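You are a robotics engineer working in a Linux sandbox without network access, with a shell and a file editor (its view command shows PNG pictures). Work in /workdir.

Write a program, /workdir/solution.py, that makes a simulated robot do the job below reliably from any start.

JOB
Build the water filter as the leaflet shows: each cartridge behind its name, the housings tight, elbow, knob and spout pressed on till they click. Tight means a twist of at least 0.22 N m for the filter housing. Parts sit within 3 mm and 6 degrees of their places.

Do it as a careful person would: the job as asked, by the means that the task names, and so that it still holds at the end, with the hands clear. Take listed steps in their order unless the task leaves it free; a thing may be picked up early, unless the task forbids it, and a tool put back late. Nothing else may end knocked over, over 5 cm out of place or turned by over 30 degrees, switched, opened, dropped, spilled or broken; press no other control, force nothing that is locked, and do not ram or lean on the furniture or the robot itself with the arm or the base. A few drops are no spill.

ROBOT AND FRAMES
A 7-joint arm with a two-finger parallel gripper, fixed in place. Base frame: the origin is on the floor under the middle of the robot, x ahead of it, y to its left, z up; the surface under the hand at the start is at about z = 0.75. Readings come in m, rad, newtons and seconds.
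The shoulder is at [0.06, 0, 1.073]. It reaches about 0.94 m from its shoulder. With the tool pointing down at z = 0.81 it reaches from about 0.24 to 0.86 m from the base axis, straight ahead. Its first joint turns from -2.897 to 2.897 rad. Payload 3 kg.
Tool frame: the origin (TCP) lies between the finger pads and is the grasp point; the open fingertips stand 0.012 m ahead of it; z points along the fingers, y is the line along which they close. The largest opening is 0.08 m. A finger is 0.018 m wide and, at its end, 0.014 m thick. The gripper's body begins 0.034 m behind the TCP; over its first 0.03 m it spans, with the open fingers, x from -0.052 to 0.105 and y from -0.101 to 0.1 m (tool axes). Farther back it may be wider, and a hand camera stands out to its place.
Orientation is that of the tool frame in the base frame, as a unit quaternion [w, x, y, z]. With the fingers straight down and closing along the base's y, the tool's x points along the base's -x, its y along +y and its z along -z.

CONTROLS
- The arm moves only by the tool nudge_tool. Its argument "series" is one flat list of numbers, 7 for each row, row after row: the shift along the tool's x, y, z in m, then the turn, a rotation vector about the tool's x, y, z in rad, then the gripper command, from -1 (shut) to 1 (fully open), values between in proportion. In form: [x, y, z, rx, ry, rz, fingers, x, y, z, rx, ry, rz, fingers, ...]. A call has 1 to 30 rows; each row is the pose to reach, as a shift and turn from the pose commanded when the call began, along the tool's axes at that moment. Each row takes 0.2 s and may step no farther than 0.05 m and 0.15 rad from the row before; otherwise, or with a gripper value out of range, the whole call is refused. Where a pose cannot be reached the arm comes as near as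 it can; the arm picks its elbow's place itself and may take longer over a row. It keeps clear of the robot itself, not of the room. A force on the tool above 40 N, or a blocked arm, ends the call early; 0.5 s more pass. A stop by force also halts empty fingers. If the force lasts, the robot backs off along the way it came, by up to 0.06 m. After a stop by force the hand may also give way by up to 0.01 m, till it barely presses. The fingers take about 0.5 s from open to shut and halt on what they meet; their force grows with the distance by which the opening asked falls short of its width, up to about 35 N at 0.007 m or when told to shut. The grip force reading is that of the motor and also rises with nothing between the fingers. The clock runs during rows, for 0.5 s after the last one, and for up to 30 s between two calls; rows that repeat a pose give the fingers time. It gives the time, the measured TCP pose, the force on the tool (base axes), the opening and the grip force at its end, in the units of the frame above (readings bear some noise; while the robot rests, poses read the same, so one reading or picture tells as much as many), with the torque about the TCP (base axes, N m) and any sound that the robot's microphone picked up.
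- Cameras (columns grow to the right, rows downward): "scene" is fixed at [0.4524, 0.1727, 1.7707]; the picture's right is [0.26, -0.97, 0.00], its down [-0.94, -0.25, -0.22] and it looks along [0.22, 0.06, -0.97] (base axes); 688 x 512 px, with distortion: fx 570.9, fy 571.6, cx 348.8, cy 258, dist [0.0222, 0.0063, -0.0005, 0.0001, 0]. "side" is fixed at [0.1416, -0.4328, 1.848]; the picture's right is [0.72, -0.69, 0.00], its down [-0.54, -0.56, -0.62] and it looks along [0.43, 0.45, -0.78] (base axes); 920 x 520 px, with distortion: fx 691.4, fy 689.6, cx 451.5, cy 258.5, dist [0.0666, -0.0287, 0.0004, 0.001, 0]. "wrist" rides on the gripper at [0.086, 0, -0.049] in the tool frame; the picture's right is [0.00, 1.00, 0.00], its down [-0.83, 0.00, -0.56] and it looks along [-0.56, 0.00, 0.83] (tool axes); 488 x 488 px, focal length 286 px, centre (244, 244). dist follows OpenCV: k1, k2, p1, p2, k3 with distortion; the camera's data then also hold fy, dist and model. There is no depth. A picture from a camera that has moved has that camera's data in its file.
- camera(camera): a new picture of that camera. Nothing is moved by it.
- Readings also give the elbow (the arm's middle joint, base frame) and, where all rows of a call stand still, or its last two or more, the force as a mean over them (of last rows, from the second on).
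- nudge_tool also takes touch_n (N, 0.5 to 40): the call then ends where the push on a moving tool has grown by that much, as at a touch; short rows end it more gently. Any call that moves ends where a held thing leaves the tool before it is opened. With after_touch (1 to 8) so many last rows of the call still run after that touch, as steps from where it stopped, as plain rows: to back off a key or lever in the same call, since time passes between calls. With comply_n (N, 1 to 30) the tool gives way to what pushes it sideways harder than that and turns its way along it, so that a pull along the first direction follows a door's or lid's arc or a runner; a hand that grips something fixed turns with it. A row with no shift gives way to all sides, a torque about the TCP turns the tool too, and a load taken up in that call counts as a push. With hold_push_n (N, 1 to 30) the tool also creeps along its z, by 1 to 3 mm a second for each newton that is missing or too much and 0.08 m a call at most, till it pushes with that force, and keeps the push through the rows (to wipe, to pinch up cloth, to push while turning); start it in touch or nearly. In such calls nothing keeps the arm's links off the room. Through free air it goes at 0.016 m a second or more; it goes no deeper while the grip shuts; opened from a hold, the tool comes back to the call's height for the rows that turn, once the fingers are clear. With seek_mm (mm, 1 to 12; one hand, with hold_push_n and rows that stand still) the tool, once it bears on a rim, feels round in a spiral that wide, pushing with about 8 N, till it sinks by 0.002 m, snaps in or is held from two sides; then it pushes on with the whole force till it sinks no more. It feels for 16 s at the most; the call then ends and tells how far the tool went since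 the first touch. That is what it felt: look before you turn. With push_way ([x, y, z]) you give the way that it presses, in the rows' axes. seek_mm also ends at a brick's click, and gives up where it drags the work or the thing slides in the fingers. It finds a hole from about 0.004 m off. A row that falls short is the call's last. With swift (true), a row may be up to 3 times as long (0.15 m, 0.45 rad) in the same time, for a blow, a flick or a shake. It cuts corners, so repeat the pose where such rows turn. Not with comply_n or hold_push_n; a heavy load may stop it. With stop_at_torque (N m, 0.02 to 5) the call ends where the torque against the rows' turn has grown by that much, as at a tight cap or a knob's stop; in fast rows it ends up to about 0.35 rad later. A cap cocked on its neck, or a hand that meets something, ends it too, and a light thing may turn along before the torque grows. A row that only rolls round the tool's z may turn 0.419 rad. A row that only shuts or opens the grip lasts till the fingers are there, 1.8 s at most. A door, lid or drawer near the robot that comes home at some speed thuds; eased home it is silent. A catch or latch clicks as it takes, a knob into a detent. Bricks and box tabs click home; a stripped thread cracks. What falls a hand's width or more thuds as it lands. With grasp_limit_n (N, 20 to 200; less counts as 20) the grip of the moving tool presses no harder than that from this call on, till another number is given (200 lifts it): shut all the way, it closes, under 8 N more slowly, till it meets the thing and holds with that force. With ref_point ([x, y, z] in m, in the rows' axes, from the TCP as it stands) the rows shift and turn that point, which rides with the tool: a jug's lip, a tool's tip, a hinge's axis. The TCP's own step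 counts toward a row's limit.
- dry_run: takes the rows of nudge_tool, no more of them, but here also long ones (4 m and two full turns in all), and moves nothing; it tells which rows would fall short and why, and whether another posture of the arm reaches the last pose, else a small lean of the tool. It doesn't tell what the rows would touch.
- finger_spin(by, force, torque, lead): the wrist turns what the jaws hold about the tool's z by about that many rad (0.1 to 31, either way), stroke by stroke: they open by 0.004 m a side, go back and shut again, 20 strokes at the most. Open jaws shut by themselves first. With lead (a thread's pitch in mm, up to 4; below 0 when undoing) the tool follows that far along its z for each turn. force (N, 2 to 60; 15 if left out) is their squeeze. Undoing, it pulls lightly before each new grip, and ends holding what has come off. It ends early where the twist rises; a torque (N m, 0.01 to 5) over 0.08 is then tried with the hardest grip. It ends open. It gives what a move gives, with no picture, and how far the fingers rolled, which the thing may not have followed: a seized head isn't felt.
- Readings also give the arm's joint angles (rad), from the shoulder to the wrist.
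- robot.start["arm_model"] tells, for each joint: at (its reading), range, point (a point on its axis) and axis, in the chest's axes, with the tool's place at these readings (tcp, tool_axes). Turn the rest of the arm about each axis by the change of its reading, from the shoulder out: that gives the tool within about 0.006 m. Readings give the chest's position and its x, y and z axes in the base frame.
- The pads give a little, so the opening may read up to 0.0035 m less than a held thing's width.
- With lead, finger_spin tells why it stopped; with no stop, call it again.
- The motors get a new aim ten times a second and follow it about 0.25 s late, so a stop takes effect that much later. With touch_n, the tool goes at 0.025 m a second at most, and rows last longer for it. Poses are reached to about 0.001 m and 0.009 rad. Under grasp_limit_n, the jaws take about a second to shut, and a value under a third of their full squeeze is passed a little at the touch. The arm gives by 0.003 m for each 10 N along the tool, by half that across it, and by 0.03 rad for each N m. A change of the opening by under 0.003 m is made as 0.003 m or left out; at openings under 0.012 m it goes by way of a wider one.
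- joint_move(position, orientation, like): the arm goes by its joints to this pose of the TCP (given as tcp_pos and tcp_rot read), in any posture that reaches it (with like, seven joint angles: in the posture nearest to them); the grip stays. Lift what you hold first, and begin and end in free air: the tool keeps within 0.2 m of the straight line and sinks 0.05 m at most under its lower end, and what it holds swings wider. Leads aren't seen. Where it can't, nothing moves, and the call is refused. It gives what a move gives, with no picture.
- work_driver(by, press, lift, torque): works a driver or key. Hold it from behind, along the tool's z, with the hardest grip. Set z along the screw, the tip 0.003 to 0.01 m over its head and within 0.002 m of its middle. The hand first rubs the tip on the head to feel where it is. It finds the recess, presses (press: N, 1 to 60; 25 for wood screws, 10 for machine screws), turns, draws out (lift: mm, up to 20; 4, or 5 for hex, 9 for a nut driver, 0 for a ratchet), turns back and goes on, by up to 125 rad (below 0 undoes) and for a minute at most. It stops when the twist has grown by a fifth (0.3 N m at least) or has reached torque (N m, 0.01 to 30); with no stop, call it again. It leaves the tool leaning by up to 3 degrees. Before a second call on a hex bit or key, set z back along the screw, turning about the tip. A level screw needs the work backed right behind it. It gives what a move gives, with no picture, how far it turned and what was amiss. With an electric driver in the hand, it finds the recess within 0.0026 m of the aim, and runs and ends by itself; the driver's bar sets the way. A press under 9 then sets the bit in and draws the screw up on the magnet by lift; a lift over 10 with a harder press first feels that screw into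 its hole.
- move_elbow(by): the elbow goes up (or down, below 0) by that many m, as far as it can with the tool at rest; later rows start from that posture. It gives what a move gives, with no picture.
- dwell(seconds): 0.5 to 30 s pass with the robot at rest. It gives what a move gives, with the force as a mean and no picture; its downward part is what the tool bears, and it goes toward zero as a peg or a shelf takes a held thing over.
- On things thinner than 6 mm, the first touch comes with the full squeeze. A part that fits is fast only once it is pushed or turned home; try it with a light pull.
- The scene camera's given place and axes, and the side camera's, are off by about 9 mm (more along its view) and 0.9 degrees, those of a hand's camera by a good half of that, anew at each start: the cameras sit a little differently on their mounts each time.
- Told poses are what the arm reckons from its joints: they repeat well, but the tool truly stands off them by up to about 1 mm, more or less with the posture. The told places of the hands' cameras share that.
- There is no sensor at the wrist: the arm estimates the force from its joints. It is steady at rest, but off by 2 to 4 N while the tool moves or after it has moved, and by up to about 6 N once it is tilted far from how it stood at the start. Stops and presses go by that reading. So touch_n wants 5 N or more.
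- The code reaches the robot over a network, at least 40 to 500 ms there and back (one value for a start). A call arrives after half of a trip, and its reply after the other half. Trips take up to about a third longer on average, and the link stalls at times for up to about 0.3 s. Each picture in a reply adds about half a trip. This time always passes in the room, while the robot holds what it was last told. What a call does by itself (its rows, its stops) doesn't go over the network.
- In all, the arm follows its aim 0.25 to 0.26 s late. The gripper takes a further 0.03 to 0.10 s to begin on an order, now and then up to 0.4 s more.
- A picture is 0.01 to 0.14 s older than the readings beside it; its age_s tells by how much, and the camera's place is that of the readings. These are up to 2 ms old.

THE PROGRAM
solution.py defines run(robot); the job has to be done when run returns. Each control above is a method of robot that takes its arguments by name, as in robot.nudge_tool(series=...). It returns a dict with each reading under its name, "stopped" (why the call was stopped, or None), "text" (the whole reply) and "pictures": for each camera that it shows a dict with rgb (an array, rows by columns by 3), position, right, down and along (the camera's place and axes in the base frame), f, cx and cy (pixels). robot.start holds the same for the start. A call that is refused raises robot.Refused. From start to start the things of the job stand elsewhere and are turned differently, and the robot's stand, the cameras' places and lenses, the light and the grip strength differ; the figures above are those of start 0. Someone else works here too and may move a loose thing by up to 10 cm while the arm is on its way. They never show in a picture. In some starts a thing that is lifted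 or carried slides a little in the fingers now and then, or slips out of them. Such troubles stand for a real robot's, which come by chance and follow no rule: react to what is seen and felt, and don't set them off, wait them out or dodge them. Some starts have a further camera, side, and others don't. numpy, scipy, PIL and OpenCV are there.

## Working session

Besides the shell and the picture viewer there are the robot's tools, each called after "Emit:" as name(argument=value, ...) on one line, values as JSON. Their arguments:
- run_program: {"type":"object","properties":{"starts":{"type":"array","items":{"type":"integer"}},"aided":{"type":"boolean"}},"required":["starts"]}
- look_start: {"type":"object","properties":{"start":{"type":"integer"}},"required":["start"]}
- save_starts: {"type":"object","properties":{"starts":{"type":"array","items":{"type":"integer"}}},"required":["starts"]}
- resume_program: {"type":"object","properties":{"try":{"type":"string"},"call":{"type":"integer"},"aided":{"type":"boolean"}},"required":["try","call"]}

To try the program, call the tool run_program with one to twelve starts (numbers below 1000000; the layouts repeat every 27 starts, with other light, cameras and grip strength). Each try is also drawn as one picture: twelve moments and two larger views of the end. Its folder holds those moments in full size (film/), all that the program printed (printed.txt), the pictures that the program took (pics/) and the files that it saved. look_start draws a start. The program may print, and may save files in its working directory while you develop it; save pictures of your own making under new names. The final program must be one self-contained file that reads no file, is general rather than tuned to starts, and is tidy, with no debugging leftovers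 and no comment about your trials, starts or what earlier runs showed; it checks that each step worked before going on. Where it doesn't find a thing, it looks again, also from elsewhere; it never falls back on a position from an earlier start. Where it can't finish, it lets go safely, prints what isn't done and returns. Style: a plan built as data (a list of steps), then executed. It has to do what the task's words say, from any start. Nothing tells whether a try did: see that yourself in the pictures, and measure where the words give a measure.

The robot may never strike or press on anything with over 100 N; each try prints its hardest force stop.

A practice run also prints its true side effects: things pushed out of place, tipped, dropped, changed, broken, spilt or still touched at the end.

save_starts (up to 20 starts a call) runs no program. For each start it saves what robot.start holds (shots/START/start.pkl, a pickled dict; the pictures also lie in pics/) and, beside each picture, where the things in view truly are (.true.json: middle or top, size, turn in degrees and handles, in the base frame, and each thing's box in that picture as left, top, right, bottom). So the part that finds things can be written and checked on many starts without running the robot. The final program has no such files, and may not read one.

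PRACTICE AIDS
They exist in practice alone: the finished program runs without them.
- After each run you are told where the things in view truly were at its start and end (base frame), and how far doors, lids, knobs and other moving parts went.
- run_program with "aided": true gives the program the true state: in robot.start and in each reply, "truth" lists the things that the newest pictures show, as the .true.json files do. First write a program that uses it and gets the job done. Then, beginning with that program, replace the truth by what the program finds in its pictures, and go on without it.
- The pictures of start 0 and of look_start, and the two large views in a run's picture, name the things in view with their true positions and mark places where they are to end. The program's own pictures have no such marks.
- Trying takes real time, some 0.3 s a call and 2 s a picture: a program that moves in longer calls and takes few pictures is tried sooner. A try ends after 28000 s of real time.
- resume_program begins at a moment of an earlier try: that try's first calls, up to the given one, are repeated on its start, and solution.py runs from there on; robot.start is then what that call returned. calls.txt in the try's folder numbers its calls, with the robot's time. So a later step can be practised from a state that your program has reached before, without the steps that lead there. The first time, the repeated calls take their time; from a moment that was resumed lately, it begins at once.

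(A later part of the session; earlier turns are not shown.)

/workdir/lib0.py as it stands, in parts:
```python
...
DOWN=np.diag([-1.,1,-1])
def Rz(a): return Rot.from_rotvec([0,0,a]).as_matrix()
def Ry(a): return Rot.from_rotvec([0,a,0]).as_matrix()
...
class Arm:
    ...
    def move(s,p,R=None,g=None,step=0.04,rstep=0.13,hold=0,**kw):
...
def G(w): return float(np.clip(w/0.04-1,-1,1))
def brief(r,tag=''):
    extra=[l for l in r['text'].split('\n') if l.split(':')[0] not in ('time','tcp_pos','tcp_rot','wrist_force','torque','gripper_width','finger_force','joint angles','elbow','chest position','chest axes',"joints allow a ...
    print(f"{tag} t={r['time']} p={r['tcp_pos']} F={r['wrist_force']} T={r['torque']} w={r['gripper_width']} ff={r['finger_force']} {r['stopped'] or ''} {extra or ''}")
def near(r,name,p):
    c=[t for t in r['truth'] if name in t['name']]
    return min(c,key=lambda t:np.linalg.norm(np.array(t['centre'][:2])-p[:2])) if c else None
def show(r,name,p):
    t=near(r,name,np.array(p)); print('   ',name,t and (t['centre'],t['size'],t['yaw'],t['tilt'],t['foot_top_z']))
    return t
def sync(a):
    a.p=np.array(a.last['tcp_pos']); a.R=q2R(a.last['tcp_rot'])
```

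View /workdir/viz/m.png

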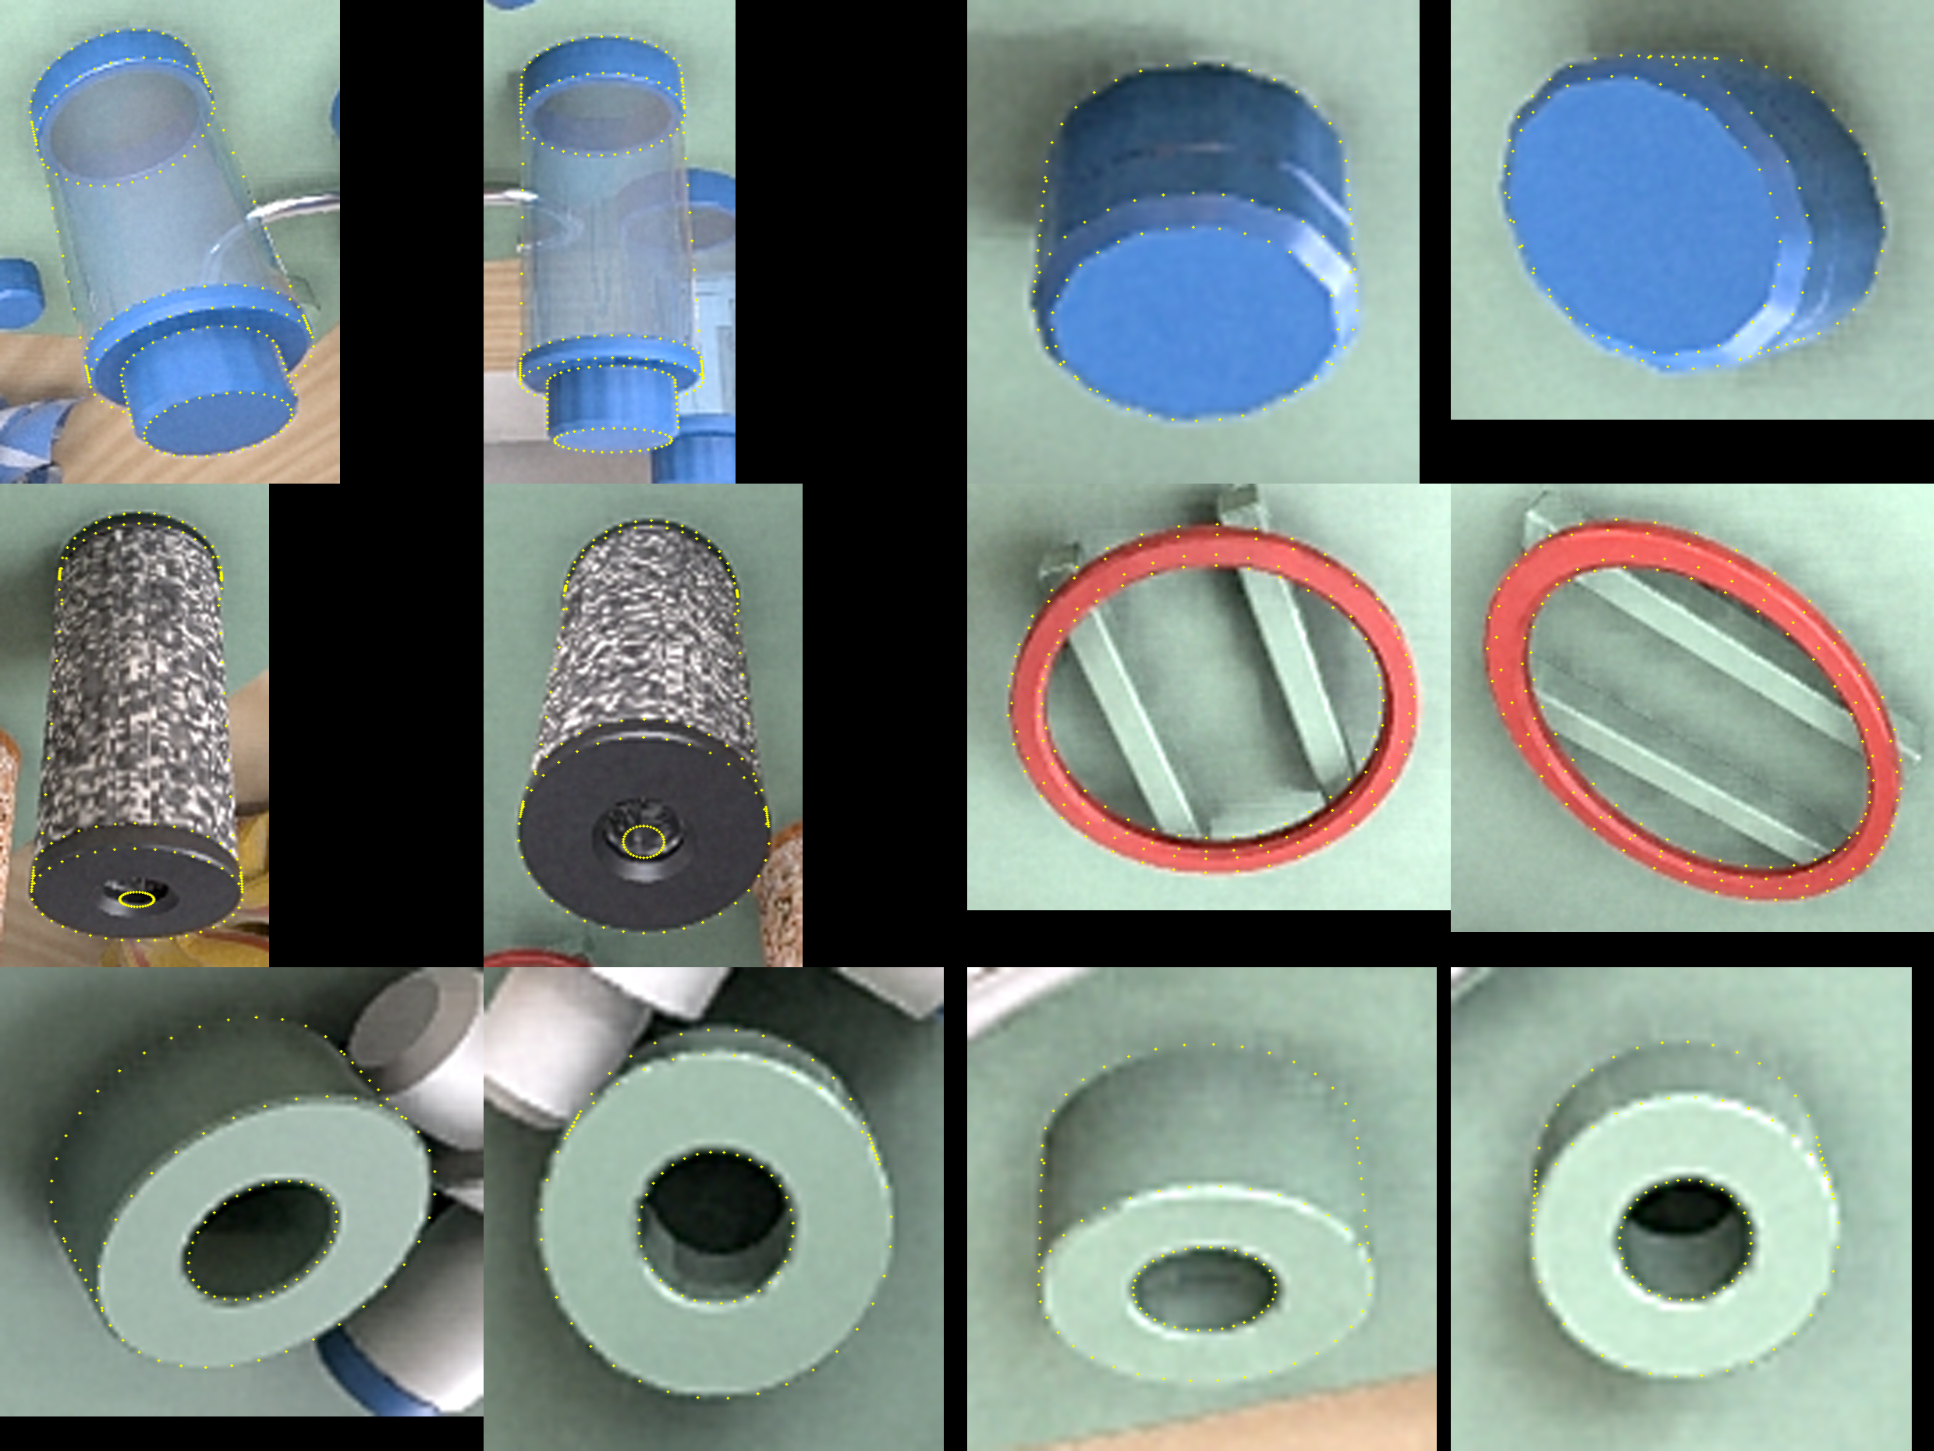

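```bash
cd /workdir; cat lib0.py > solution.py; cat >> solution.py <<'E'
def run(robot):
    a=Arm(robot); s=robot.start
    st={}
    def base(r):
        b=near(r,'filter base',np.zeros(2)); st['R']=Rz(np.radians(b['yaw'])); st['c']=np.array([*b['centre'][:2],0.75]); st['yaw']=np.radians(b['yaw']); print('    base',b['centre'],b['yaw'])
    base(s)
    W=lambda x,y,z: st['c']+st['R']@np.array([x,y,z])
    cam=lambda c='wrist': robot.camera(camera=c)
    up=lambda z=1.05: a.move([*a.p[:2],z],step=0.03)
    # slide the base by its middle boss
    t=W(0,.028,.042+.006); R=Rz(0.0)@DOWN
    a.move(t+[0,0,.1],R,g=G(.065)); a.move(t,step=.02); brief(a.move(t,g=-1,hold=2),'grip base')
    r=a.move(t+[-.03,0,0],step=.005,hold=2); brief(r,'slid'); base(r)
    r=a.move(t+[-.10,0,0],Rz(-1.0)@DOWN,step=.005,rstep=.05,hold=2); brief(r,'slid'); base(r)
    a.move(a.p,g=G(.065),hold=1); up(0.95); base(cam())
    # ring by its wall
    c=np.array([0.673,0.318,0.768]); R=Rz(np.pi/2)@DOWN
    a.move(c+[-0.027,0,0.15],R,g=G(0.016)); a.move(c+[-0.027,0,0.0095],step=0.02)
    r=a.move(a.p,g=-1,hold=2); brief(r,'shut'); show(r,'ring',c)
    up(0.9); t=W(0,0.028,0.042)
    a.move(t+[-0.026,0,0.08]); r=a.move(t+[-0.026,0,0.014],step=.02); brief(r,'over'); show(r,'ring',t)
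    r=a.move(a.p,g=G(0.009),hold=2); brief(r,'open'); up(0.9); show(cam(),'ring',t); base(a.last)
    # cartridge
    c=np.array([0.572,0.415,0.803]); R=Rz(0.3)@DOWN
    up(0.95); a.move(c+[0,0,0.15],R,g=G(0.065)); a.move(c+[0,0,0.025],step=0.02)
    r=a.move(a.p,g=-1,hold=2); brief(r,'shut'); show(r,'carbon',c)
    up(0.95); show(a.last,'carbon',c); t=W(0,0.028,0.042)
    a.move(t+[0,0,0.14]); r=a.move(t+[0,0,0.07+0.025]); brief(r,'over'); show(r,'carbon',t)
    r=a.move(t+[0,0,0.06],touch_n=8); brief(r,'down'); show(r,'carbon',t); sync(a)
    r=a.move(a.p,g=G(0.065),hold=2); brief(r,'open'); up(); show(cam(),'carbon',t); base(a.last); t=W(0,0.028,0.032)
    # housing
    c=np.array([0.574,-0.128,0.822]); R=Rz(0.0)@DOWN
    a.move(c+[0,0,0.2],R,g=G(0.065)); a.move(c+[0,0,0.062],step=0.02); cam()
    r=a.move(a.p,g=-1,hold=2); brief(r,'shut'); show(r,'filter housing',c)
    r=up(); brief(r,'lift'); show(cam(),'filter housing',c)
    a.move([*t[:2],a.p[2]]); r=a.move(t+[0,0,0.1+0.126+0.01]); brief(r,'over'); show(cam(),'filter housing',t)
    r=a.move(t+[0,0,0.126+.025],step=.02);  brief(r,'low'); show(cam(),'filter housing',t)
    r=a.move(t+[0,0,0.12],touch_n=8); brief(r,'down'); show(r,'filter housing',t); sync(a); base(r)
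    for k in range(3):
        r=robot.finger_spin(by=20,force=30,torque=0.3,lead=3); a.last=r; brief(r,'spin'); show(cam(),'filter housing',t); base(r); sync(a)
    a.g=G(0.06); up(); show(cam(),'filter housing',t); cam('side')
    # elbow, knob, spout
    def press(name,t,R,pz):
        r=a.move(t+[0,0,0.016+.008],R,step=.02); brief(r,'over'); show(cam(),name,t)
        r=a.move(t+[0,0,-0.004],touch_n=6); brief(r,'touch'); show(r,name,t); sync(a)
        for k in range(7):
            r=a.move(a.p+[0,0,-0.0015],hold=2); brief(r,'push'); show(r,name,t)
            if r['wrist_force'][2]>27: break
        r=a.move(np.array(r['tcp_pos'])+[0,0,0.001],hold=2); brief(r,'relax'); show(r,name,t)
        r=a.move(a.p+[0,0,0.002],hold=2); brief(r,'pull'); show(r,name,t)
        r=a.move(a.p-[0,0,0.002],g=G(.045),hold=2); a.move(a.p-0.05*a.R[:,2]); up(); show(cam(),name,t); base(a.last)
    c=np.array([0.549+0,-0.225,0.76]); e=near(s,'elbow',c); c=np.array(e['centre'])-Rz(np.radians(e['yaw']))@[0,-0.0102,0.02]; print(c)
    R=Rz(np.radians(e['yaw']+90))@Ry(-.3)@DOWN; g=c+[0,0,.03]
    a.move([*g[:2],1.05],R,g=G(.045)); a.move(g+[0,0,.05]); a.move(g,step=.02); cam(); r=a.move(a.p,g=-1,hold=2); brief(r,'shut'); show(r,'elbow',c)
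    up(); R=Rz(st['yaw']+np.pi/2)@Ry(-.3)@DOWN; t=W(-.108,-.046,.03+.03); a.move([*t[:2],1.05],R); press('elbow',t,R,0)
    c=np.array([0.648,-0.224,0.758]); R=Rz(0.0)@Ry(-.3)@DOWN; g=c+[0,0,.016]
    a.move([*g[:2],1.05],R,g=G(.05)); a.move(g+[0,0,.05]); a.move(g,step=.02); cam(); r=a.move(a.p,g=-1,hold=2); brief(r,'shut'); show(r,'knob',c)
    up(); R=Rz(st['yaw']+np.pi/2)@Ry(-.3)@DOWN; t=W(0,-.046,.0335+.016); a.move([*t[:2],1.05],R); press('knob',t,R,0)
E
```

```text
(no output)
```

Emit:
run_program(starts=[1], aided=true)

```text
start 1: the program ran to its end; ended at 280 s after 95 calls; force stops 3, the hardest at 54 N; side effects: none; picture: runs/008_start1/film.png
truly, at the start (base frame, m): filter base middle [0.642, 0.096, 0.779], turned -32.0 degrees; seal ring middle [0.575, 0.315, 0.768], turned 92.0 degrees; sediment cartridge middle [0.785, 0.418, 0.803], turned 155.0 degrees; seal ring middle [0.673, 0.318, 0.768], turned 92.0 degrees; carbon cartridge middle [0.572, 0.415, 0.803], turned 92.0 degrees; seal ring middle [0.771, 0.321, 0.768], turned 92.0 degrees; mineral cartridge middle [0.689, 0.423, 0.803], turned 6.0 degrees; filter housing middle [0.574, -0.128, 0.822], turned -171.0 degrees; filter housing middle [0.658, -0.118, 0.822], turned 91.0 degrees; filter housing middle [0.763, -0.135, 0.822], turned 34.0 degrees; inlet elbow middle [0.549, -0.225, 0.78], turned -89.0 degrees; valve knob middle [0.648, -0.224, 0.768], turned 91.0 degrees; filter spout middle [0.744, -0.223, 0.844], turned -89.0 degrees; cartridge board middle [0.671, 0.366, 0.758], turned -88.0 degrees
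truly, at the end (base frame, m): filter base middle [0.553, 0.078, 0.779], turned -42.0 degrees; seal ring middle [0.575, 0.315, 0.768], turned 92.0 degrees; sediment cartridge middle [0.785, 0.418, 0.803], turned 155.0 degrees; seal ring middle [0.571, 0.099, 0.78], turned 90.0 degrees; carbon cartridge middle [0.571, 0.098, 0.837], turned 91.0 degrees; seal ring middle [0.771, 0.321, 0.768], turned 92.0 degrees; mineral cartridge middle [0.689, 0.423, 0.803], turned 6.0 degrees; filter housing middle [0.571, 0.099, 0.846], turned 179.0 degrees; filter housing middle [0.658, -0.12, 0.822], turned 91.0 degrees; filter housing middle [0.764, -0.137, 0.822], turned 34.0 degrees; inlet elbow middle [0.435, 0.108, 0.801], turned -41.0 degrees; valve knob middle [0.647, -0.226, 0.768], turned 91.0 degrees; filter spout middle [0.74, -0.224, 0.843], turned -90.0 degrees; housing board middle [0.659, -0.168, 0.762], turned -89.0 degrees
 the row's line, as far along as the tool got"]
    knob ([0.647, -0.226, 0.768], [0.03, 0.03, 0.02], 91.0, 0, [0.758, 0.778])
push t=260.0 p=[0.5233, 0.0436, 0.8088] F=[0.1, -0.2, 3.0] T=[0.03, 0.14, 0.18] w=0.0 ff=24.1  ['mean force: [-0.02, -0.07, 3.12]', 'stops so far: 3, the hardest at 54 N']
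    knob ([0.647, -0.226, 0.768], [0.03, 0.03, 0.02], 91.0, 0, [0.758, 0.778])
push t=261.6 p=[0.5232, 0.0436, 0.8088] F=[-0.5, 0.7, 8.6] T=[0.01, 0.16, 0.18] w=0.0 ff=24.2  ['mean force: [-0.67, 0.65, 8.71]', 'stops so far: 3, the hardest at 54 N']
    knob ([0.647, -0.226, 0.768], [0.03, 0.03, 0.02], 91.0, 0, [0.758, 0.778])
push t=263.2 p=[0.5232, 0.0436, 0.8088] F=[-1.1, 0.8, 11.2] T=[0.01, 0.18, 0.18] w=0.0 ff=23.7  ['mean force: [-1.22, 0.93, 11.32]', 'stops so far: 3, the hardest at 54 N']
    knob ([0.647, -0.226, 0.768], [0.03, 0.03, 0.02], 91.0, 0, [0.758, 0.778])
push t=264.9 p=[0.5232, 0.0436, 0.8088] F=[-2.3, 1.4, 16.4] T=[0.0, 0.21, 0.18] w=0.0 ff=23.8  ['mean force: [-2.41, 1.35, 16.58]', 'stops so far: 3, the hardest at 54 N']
    knob ([0.647, -0.226, 0.768], [0.03, 0.03, 0.02], 91.0, 0, [0.758, 0.778])
push t=266.6 p=[0.5232, 0.0436, 0.8088] F=[-3.0, 1.6, 19.1] T=[0.0, 0.21, 0.16] w=0.0 ff=23.3  ['mean force: [-2.98, 1.6, 19.27]', 'stops so far: 3, the hardest at 54 N']
    knob ([0.647, -0.226, 0.768], [0.03, 0.03, 0.02], 91.0, 0, [0.758, 0.778])
push t=268.2 p=[0.5232, 0.0436, 0.8088] F=[-3.9, 1.9, 24.5] T=[0.01, 0.25, 0.15] w=0.0 ff=23.9  ['mean force: [-4.05, 1.99, 24.3]', 'stops so far: 3, the hardest at 54 N']
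    knob ([0.647, -0.226, 0.768], [0.03, 0.03, 0.02], 91.0, 0, [0.758, 0.778])
push t=269.8 p=[0.5232, 0.0436, 0.8087] F=[-4.6, 2.3, 26.8] T=[0.0, 0.25, 0.17] w=0.0 ff=24.3  ['mean force: [-4.65, 2.25, 27.12]', 'stops so far: 3, the hardest at 54 N']
    knob ([0.647, -0.226, 0.768], [0.03, 0.03, 0.02], 91.0, 0, [0.758, 0.778])
relax t=271.4 p=[0.5233, 0.0434, 0.8094] F=[0.8, -0.7, 0.3] T=[0.07, 0.09, 0.15] w=0.0 ff=23.6  ['mean force: [0.89, -0.59, 0.19]', 'stops so far: 3, the hardest at 54 N']
    knob ([0.647, -0.226, 0.768], [0.03, 0.03, 0.02], 91.0, 0, [0.758, 0.778])
pull t=273.2 p=[0.5238, 0.0427, 0.812] F=[0.7, -0.9, -0.2] T=[0.12, 0.1, 0.03] w=0.0 ff=23.5  ['mean force: [0.56, -0.82, -0.19]', 'stops so far: 3, the hardest at 54 N']
    knob ([0.647, -0.226, 0.768], [0.03, 0.03, 0.02], 91.0, 0, [0.758, 0.778])
    knob ([0.647, -0.226, 0.768], [0.03, 0.03, 0.02], 91.0, 0, [0.758, 0.778])
    base [0.553, 0.078, 0.779] -42.0
```

```bash
cd /workdir; cut -c1-330 runs/008_start1/printed.txt | sed 's/; the commanded pose.*//; s/\[.mean force[^]]*\].//' | head -84
```

```text
    base [0.642, 0.096, 0.779] -32.0
grip base t=6.1 p=[0.6565, 0.1201, 0.7976] F=[1.1, 0.9, -0.6] T=[-0.71, 0.24, 0.2] w=0.0466 ff=42.3  ]
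slid t=8.9 p=[0.6281, 0.119, 0.7974] F=[5.4, -2.4, -0.2] T=[-0.36, 0.17, 0.08] w=0.0466 ff=42.1  ]
    base [0.614, 0.095, 0.779] -32.0
STOP stopped in row 22: the held thing left the tool
slid t=14.9 p=[0.5551, 0.1258, 0.7995] F=[0.2, -0.1, -0.3] T=[0.02, 0.06, 0.14] w=0.0 ff=32.9 stopped in row 22: the held thing left the tool
    base [0.553, 0.077, 0.779] -41.0
    base [0.553, 0.077, 0.779] -41.0
STOP stopped in row 8: the force on the tool passed its limit at 40 N (the readings are from after the stop)
shut t=29.4 p=[0.646, 0.3176, 0.7782] F=[0.5, -0.8, 0.1] T=[0.1, 0.08, 0.07] w=0.0046 ff=41.7  , 'stops so far: 1, the hardest at 40 N']
    ring ([0.672, 0.317, 0.769], [0.058, 0.058, 0.004], 90.0, 3, [0.765, 0.773])
over t=35.8 p=[0.5458, 0.098, 0.8059] F=[0.7, 0.6, 0.1] T=[-0.01, 0.06, 0.13] w=0.0046 ff=42.5  ['stops so far: 1, the hardest at 40 N']
    ring ([0.571, 0.098, 0.797], [0.058, 0.058, 0.004], 90.0, 2, [0.793, 0.8])
open t=37.6 p=[0.5454, 0.0979, 0.8058] F=[0.9, 0.5, -1.0] T=[-0.07, 0.11, 0.11] w=0.0094 ff=0.0  , 'stops so far: 1, the hardest at 40 N']
    ring ([0.571, 0.098, 0.78], [0.058, 0.058, 0.004], 90.0, 0, [0.778, 0.782])
    base [0.553, 0.077, 0.779] -41.0
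shut t=48.8 p=[0.5718, 0.4154, 0.8282] F=[0.0, -0.6, -0.5] T=[0.08, -0.01, 0.15] w=0.0394 ff=41.6  , 'stops so far: 1, the hardest at 40 N']
    carbon ([0.572, 0.415, 0.803], [0.042, 0.042, 0.09], 92.0, 0, [0.758, 0.848])
    carbon ([0.572, 0.415, 0.925], [0.042, 0.042, 0.09], 92.0, 0, [0.88, 0.97])
over t=54.8 p=[0.5722, 0.0985, 0.8873] F=[0.8, 0.9, -1.2] T=[-0.05, 0.16, 0.21] w=0.0394 ff=42.4  ['stops so far: 1, the hardest at 40 N']
    carbon ([0.572, 0.098, 0.862], [0.042, 0.042, 0.09], 92.0, 0, [0.817, 0.907])
STOP stopped in row 1: the force on the tool changed by as much as was asked
down t=57.2 p=[0.5716, 0.0984, 0.8621] F=[0.0, 0.1, 1.2] T=[-0.05, 0.06, 0.14] w=0.0394 ff=41.6 stopped in row 1: the force on the tool changed by as much as was asked
    carbon ([0.572, 0.098, 0.837], [0.042, 0.042, 0.09], 92.0, 0, [0.792, 0.882])
open t=59.0 p=[0.5716, 0.0984, 0.8621] F=[0.2, 0.1, 0.1] T=[-0.01, 0.06, 0.13] w=0.0654 ff=0.1  , 'stops so far: 1, the hardest at 40 N']
    carbon ([0.572, 0.099, 0.837], [0.042, 0.042, 0.09], 92.0, 0, [0.792, 0.882])
    base [0.553, 0.077, 0.779] -41.0
shut t=69.7 p=[0.5743, -0.1285, 0.8831] F=[1.0, 0.2, 0.2] T=[0.0, 0.12, 0.2] w=0.0389 ff=42.0  , 'stops so far: 1, the hardest at 40 N']
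    filter housing ([0.575, -0.13, 0.823], [0.059, 0.058, 0.128], -171.0, 1, [0.758, 0.887])
lift t=72.0 p=[0.5736, -0.1289, 1.0494] F=[0.9, 1.0, -0.9] T=[-0.01, 0.15, 0.02] w=0.0389 ff=41.6  ['stops so far: 1, the hardest at 40 N']
    filter housing ([0.575, -0.13, 0.989], [0.059, 0.058, 0.128], -171.0, 1, [0.924, 1.054])
over t=76.9 p=[0.5718, 0.0962, 1.0191] F=[0.1, 0.3, 0.4] T=[0.02, 0.1, 0.08] w=0.0389 ff=42.2  ['stops so far: 1, the hardest at 40 N']
    filter housing ([0.572, 0.095, 0.958], [0.059, 0.058, 0.128], -171.0, 2, [0.893, 1.022])
low t=80.3 p=[0.5718, 0.0979, 0.9324] F=[0.1, 0.2, -1.4] T=[0.01, 0.01, 0.18] w=0.0389 ff=41.3  ['stops so far: 1, the hardest at 40 N']
    filter housing ([0.572, 0.096, 0.872], [0.059, 0.058, 0.128], -171.0, 1, [0.807, 0.937])
STOP stopped in row 1: the force on the tool changed by as much as was asked
down t=83.4 p=[0.5711, 0.0977, 0.9129] F=[-3.5, -0.9, 1.7] T=[0.43, 0.1, 0.16] w=0.0387 ff=41.6 stopped in row 1: the force on the tool changed by as much as was asked
    filter housing ([0.571, 0.098, 0.852], [0.059, 0.058, 0.128], -171.0, 0, [0.788, 0.917])
    base [0.553, 0.077, 0.779] -41.0
spin t=149.5 p=[0.5708, 0.0971, 0.9073] F=[0.5, -0.4, -0.5] T=[0.1, 0.04, 0.13] w=0.06 ff=0.1  , 'stops so far: 1, the hardest at 40 N', 'fingers rolled: 17.279', 'strokes: 7']
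    filter housing ([0.571, 0.098, 0.847], [0.059, 0.058, 0.128], -81.0, 0, [0.783, 0.911])
    base [0.553, 0.077, 0.779] -41.0
spin t=174.9 p=[0.5715, 0.0981, 0.9078] F=[-0.3, 0.0, -0.5] T=[-0.06, -0.01, 0.08] w=0.0595 ff=0.1 the twist at the wrist rose to the torque asked for , 'stops so far: 1, the hardest at 40 N', 'fingers rolled: 1.518', 'strokes: 3', 'stopped: the twist at the wrist rose to the torque asked for'
    filter housing ([0.571, 0.098, 0.846], [0.059, 0.058, 0.128], 176.0, 0, [0.782, 0.91])
    base [0.553, 0.078, 0.779] -42.0
spin t=188.4 p=[0.5719, 0.0984, 0.9079] F=[1.3, -0.5, 0.3] T=[0.01, 0.14, 0.1] w=0.0605 ff=0.1 the twist at the wrist rose to the torque asked for , 'stops so far: 1, the hardest at 40 N', 'fingers rolled: 0.0', 'strokes: 2', 'stopped: the twist at the wrist rose to the torque asked for']
    filter housing ([0.571, 0.098, 0.846], [0.059, 0.058, 0.128], 179.0, 0, [0.782, 0.91])
    base [0.553, 0.077, 0.779] -42.0
    filter housing ([0.571, 0.098, 0.846], [0.059, 0.058, 0.128], 179.0, 0, [0.782, 0.91])
[ 0.55919845 -0.22482199  0.76      ]
shut t=202.6 p=[0.5588, -0.2275, 0.792] F=[1.7, -5.8, 0.6] T=[-0.13, 0.11, 0.07] w=0.0182 ff=42.0  , 'stops so far: 1, the hardest at 40 N']
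    elbow ([0.55, -0.228, 0.78], [0.019, 0.04, 0.04], -88.0, 2, [0.76, 0.801])
over t=212.2 p=[0.4416, 0.1145, 0.8339] F=[1.4, 0.2, -0.3] T=[0.02, 0.03, 0.15] w=0.0182 ff=41.9  ['stops so far: 1, the hardest at 40 N']
    elbow ([0.436, 0.108, 0.822], [0.019, 0.04, 0.04], -41.0, 1, [0.802, 0.843])
STOP stopped in row 1: the force on the tool changed by as much as was asked
touch t=214.8 p=[0.4415, 0.1146, 0.8226] F=[0.4, 0.9, 1.0] T=[-0.09, -0.01, 0.09] w=0.0182 ff=42.2 stopped in row 1: the force on the tool changed by as much as was asked
    elbow ([0.436, 0.108, 0.811], [0.019, 0.04, 0.04], -41.0, 1, [0.791, 0.831])
push t=216.4 p=[0.4413, 0.1144, 0.8221] F=[-0.7, 0.6, 3.5] T=[-0.09, 0.01, 0.09] w=0.0182 ff=42.4  , 'stops so far: 1, the hardest at 40 N']
    elbow ([0.436, 0.108, 0.811], [0.019, 0.04, 0.04], -41.0, 1, [0.791, 0.831])
push t=218.0 p=[0.4408, 0.1143, 0.8218] F=[-3.2, -0.1, 8.3] T=[-0.04, 0.04, 0.12] w=0.0182 ff=41.8  , 'stops so far: 1, the hardest at 40 N']
    elbow ([0.435, 0.108, 0.81], [0.019, 0.04, 0.04], -41.0, 1, [0.79, 0.83])
push t=219.7 p=[0.4407, 0.1142, 0.8218] F=[-3.8, -0.2, 11.5] T=[-0.04, 0.04, 0.13] w=0.0181 ff=42.1  , 'stops so far: 1, the hardest at 40 N']
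    elbow ([0.435, 0.108, 0.81], [0.019, 0.04, 0.04], -41.0, 1, [0.79, 0.83])
push t=221.3 p=[0.4409, 0.1145, 0.8166] F=[-2.5, -0.5, 0.3] T=[-0.1, 0.13, 0.17] w=0.0181 ff=41.7  , 'stops so far: 1, the hardest at 40 N']
    elbow ([0.435, 0.108, 0.805], [0.019, 0.04, 0.04], -41.0, 0, [0.785, 0.825])
push t=222.9 p=[0.4409, 0.1144, 0.8153] F=[-3.1, -0.5, 1.4] T=[-0.1, 0.14, 0.16] w=0.0181 ff=42.3  , 'stops so far: 1, the hardest at 40 N']
    elbow ([0.435, 0.108, 0.804], [0.019, 0.04, 0.04], -41.0, 0, [0.784, 0.824])
push t=224.6 p=[0.4408, 0.1143, 0.8143] F=[-2.8, -0.8, 1.3] T=[-0.05, 0.19, 0.2] w=0.0181 ff=42.2  , 'stops so far: 1, the hardest at 40 N']
    elbow ([0.435, 0.108, 0.803], [0.019, 0.04, 0.04], -41.0, 0, [0.783, 0.823])
push t=226.2 p=[0.4409, 0.1145, 0.8129] F=[-3.2, -1.2, 3.5] T=[-0.02, 0.18, 0.2] w=0.0181 ff=41.7  , 'stops so far: 1, the hardest at 40 N']
    elbow ([0.435, 0.108, 0.801], [0.019, 0.04, 0.04], -41.0, 0, [0.781, 0.821])
relax t=227.8 p=[0.4408, 0.1143, 0.8144] F=[0.6, 0.4, 0.3] T=[0.0, 0.1, 0.11] w=0.0181 ff=41.9  , 'stops so far: 1, the hardest at 40 N']
    elbow ([0.435, 0.108, 0.803], [0.019, 0.04, 0.04], -41.0, 0, [0.783, 0.823])
pull t=229.4 p=[0.4409, 0.1144, 0.8161] F=[0.6, 0.1, 0.4] T=[0.06, 0.05, 0.05] w=0.0181 ff=42.0  , 'stops so far: 1, the hardest at 40 N']
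    elbow ([0.435, 0.108, 0.805], [0.019, 0.04, 0.04], -41.0, 0, [0.785, 0.825])
    elbow ([0.435, 0.108, 0.801], [0.019, 0.04, 0.04], -41.0, 0, [0.781, 0.821])
    base [0.553, 0.078, 0.779] -42.0
STOP stopped in row 6: the force on the tool passed its limit at 40 N (the readings are from after the stop)
STOP stopped in row 3: the force on the tool passed its limit at 54 N (the readings are from after the stop)
shut t=246.6 p=[0.6514, -0.2226, 0.8438] F=[0.7, -1.6, 3.2] T=[0.48, 0.12, 0.09] w=0.0 ff=23.6  , 'stops so far: 3, the hardest at 54 N']
    knob ([0.647, -0.226, 0.768], [0.03, 0.03, 0.02], 91.0, 0, [0.758, 0.778])
over t=255.9 p=[0.5235, 0.0444, 0.8166] F=[1.8, 0.7, 0.8] T=[-0.07, 0.14, 0.22] w=0.0 ff=23.2  ['stops so far: 3, the hardest at 54 N']
    knob ([0.647, -0.226, 0.768], [0.03, 0.03, 0.02], 91.0, 0, [0.758, 0.778])
STOP stopped in row 1: the force on the tool changed by as much as was asked
```

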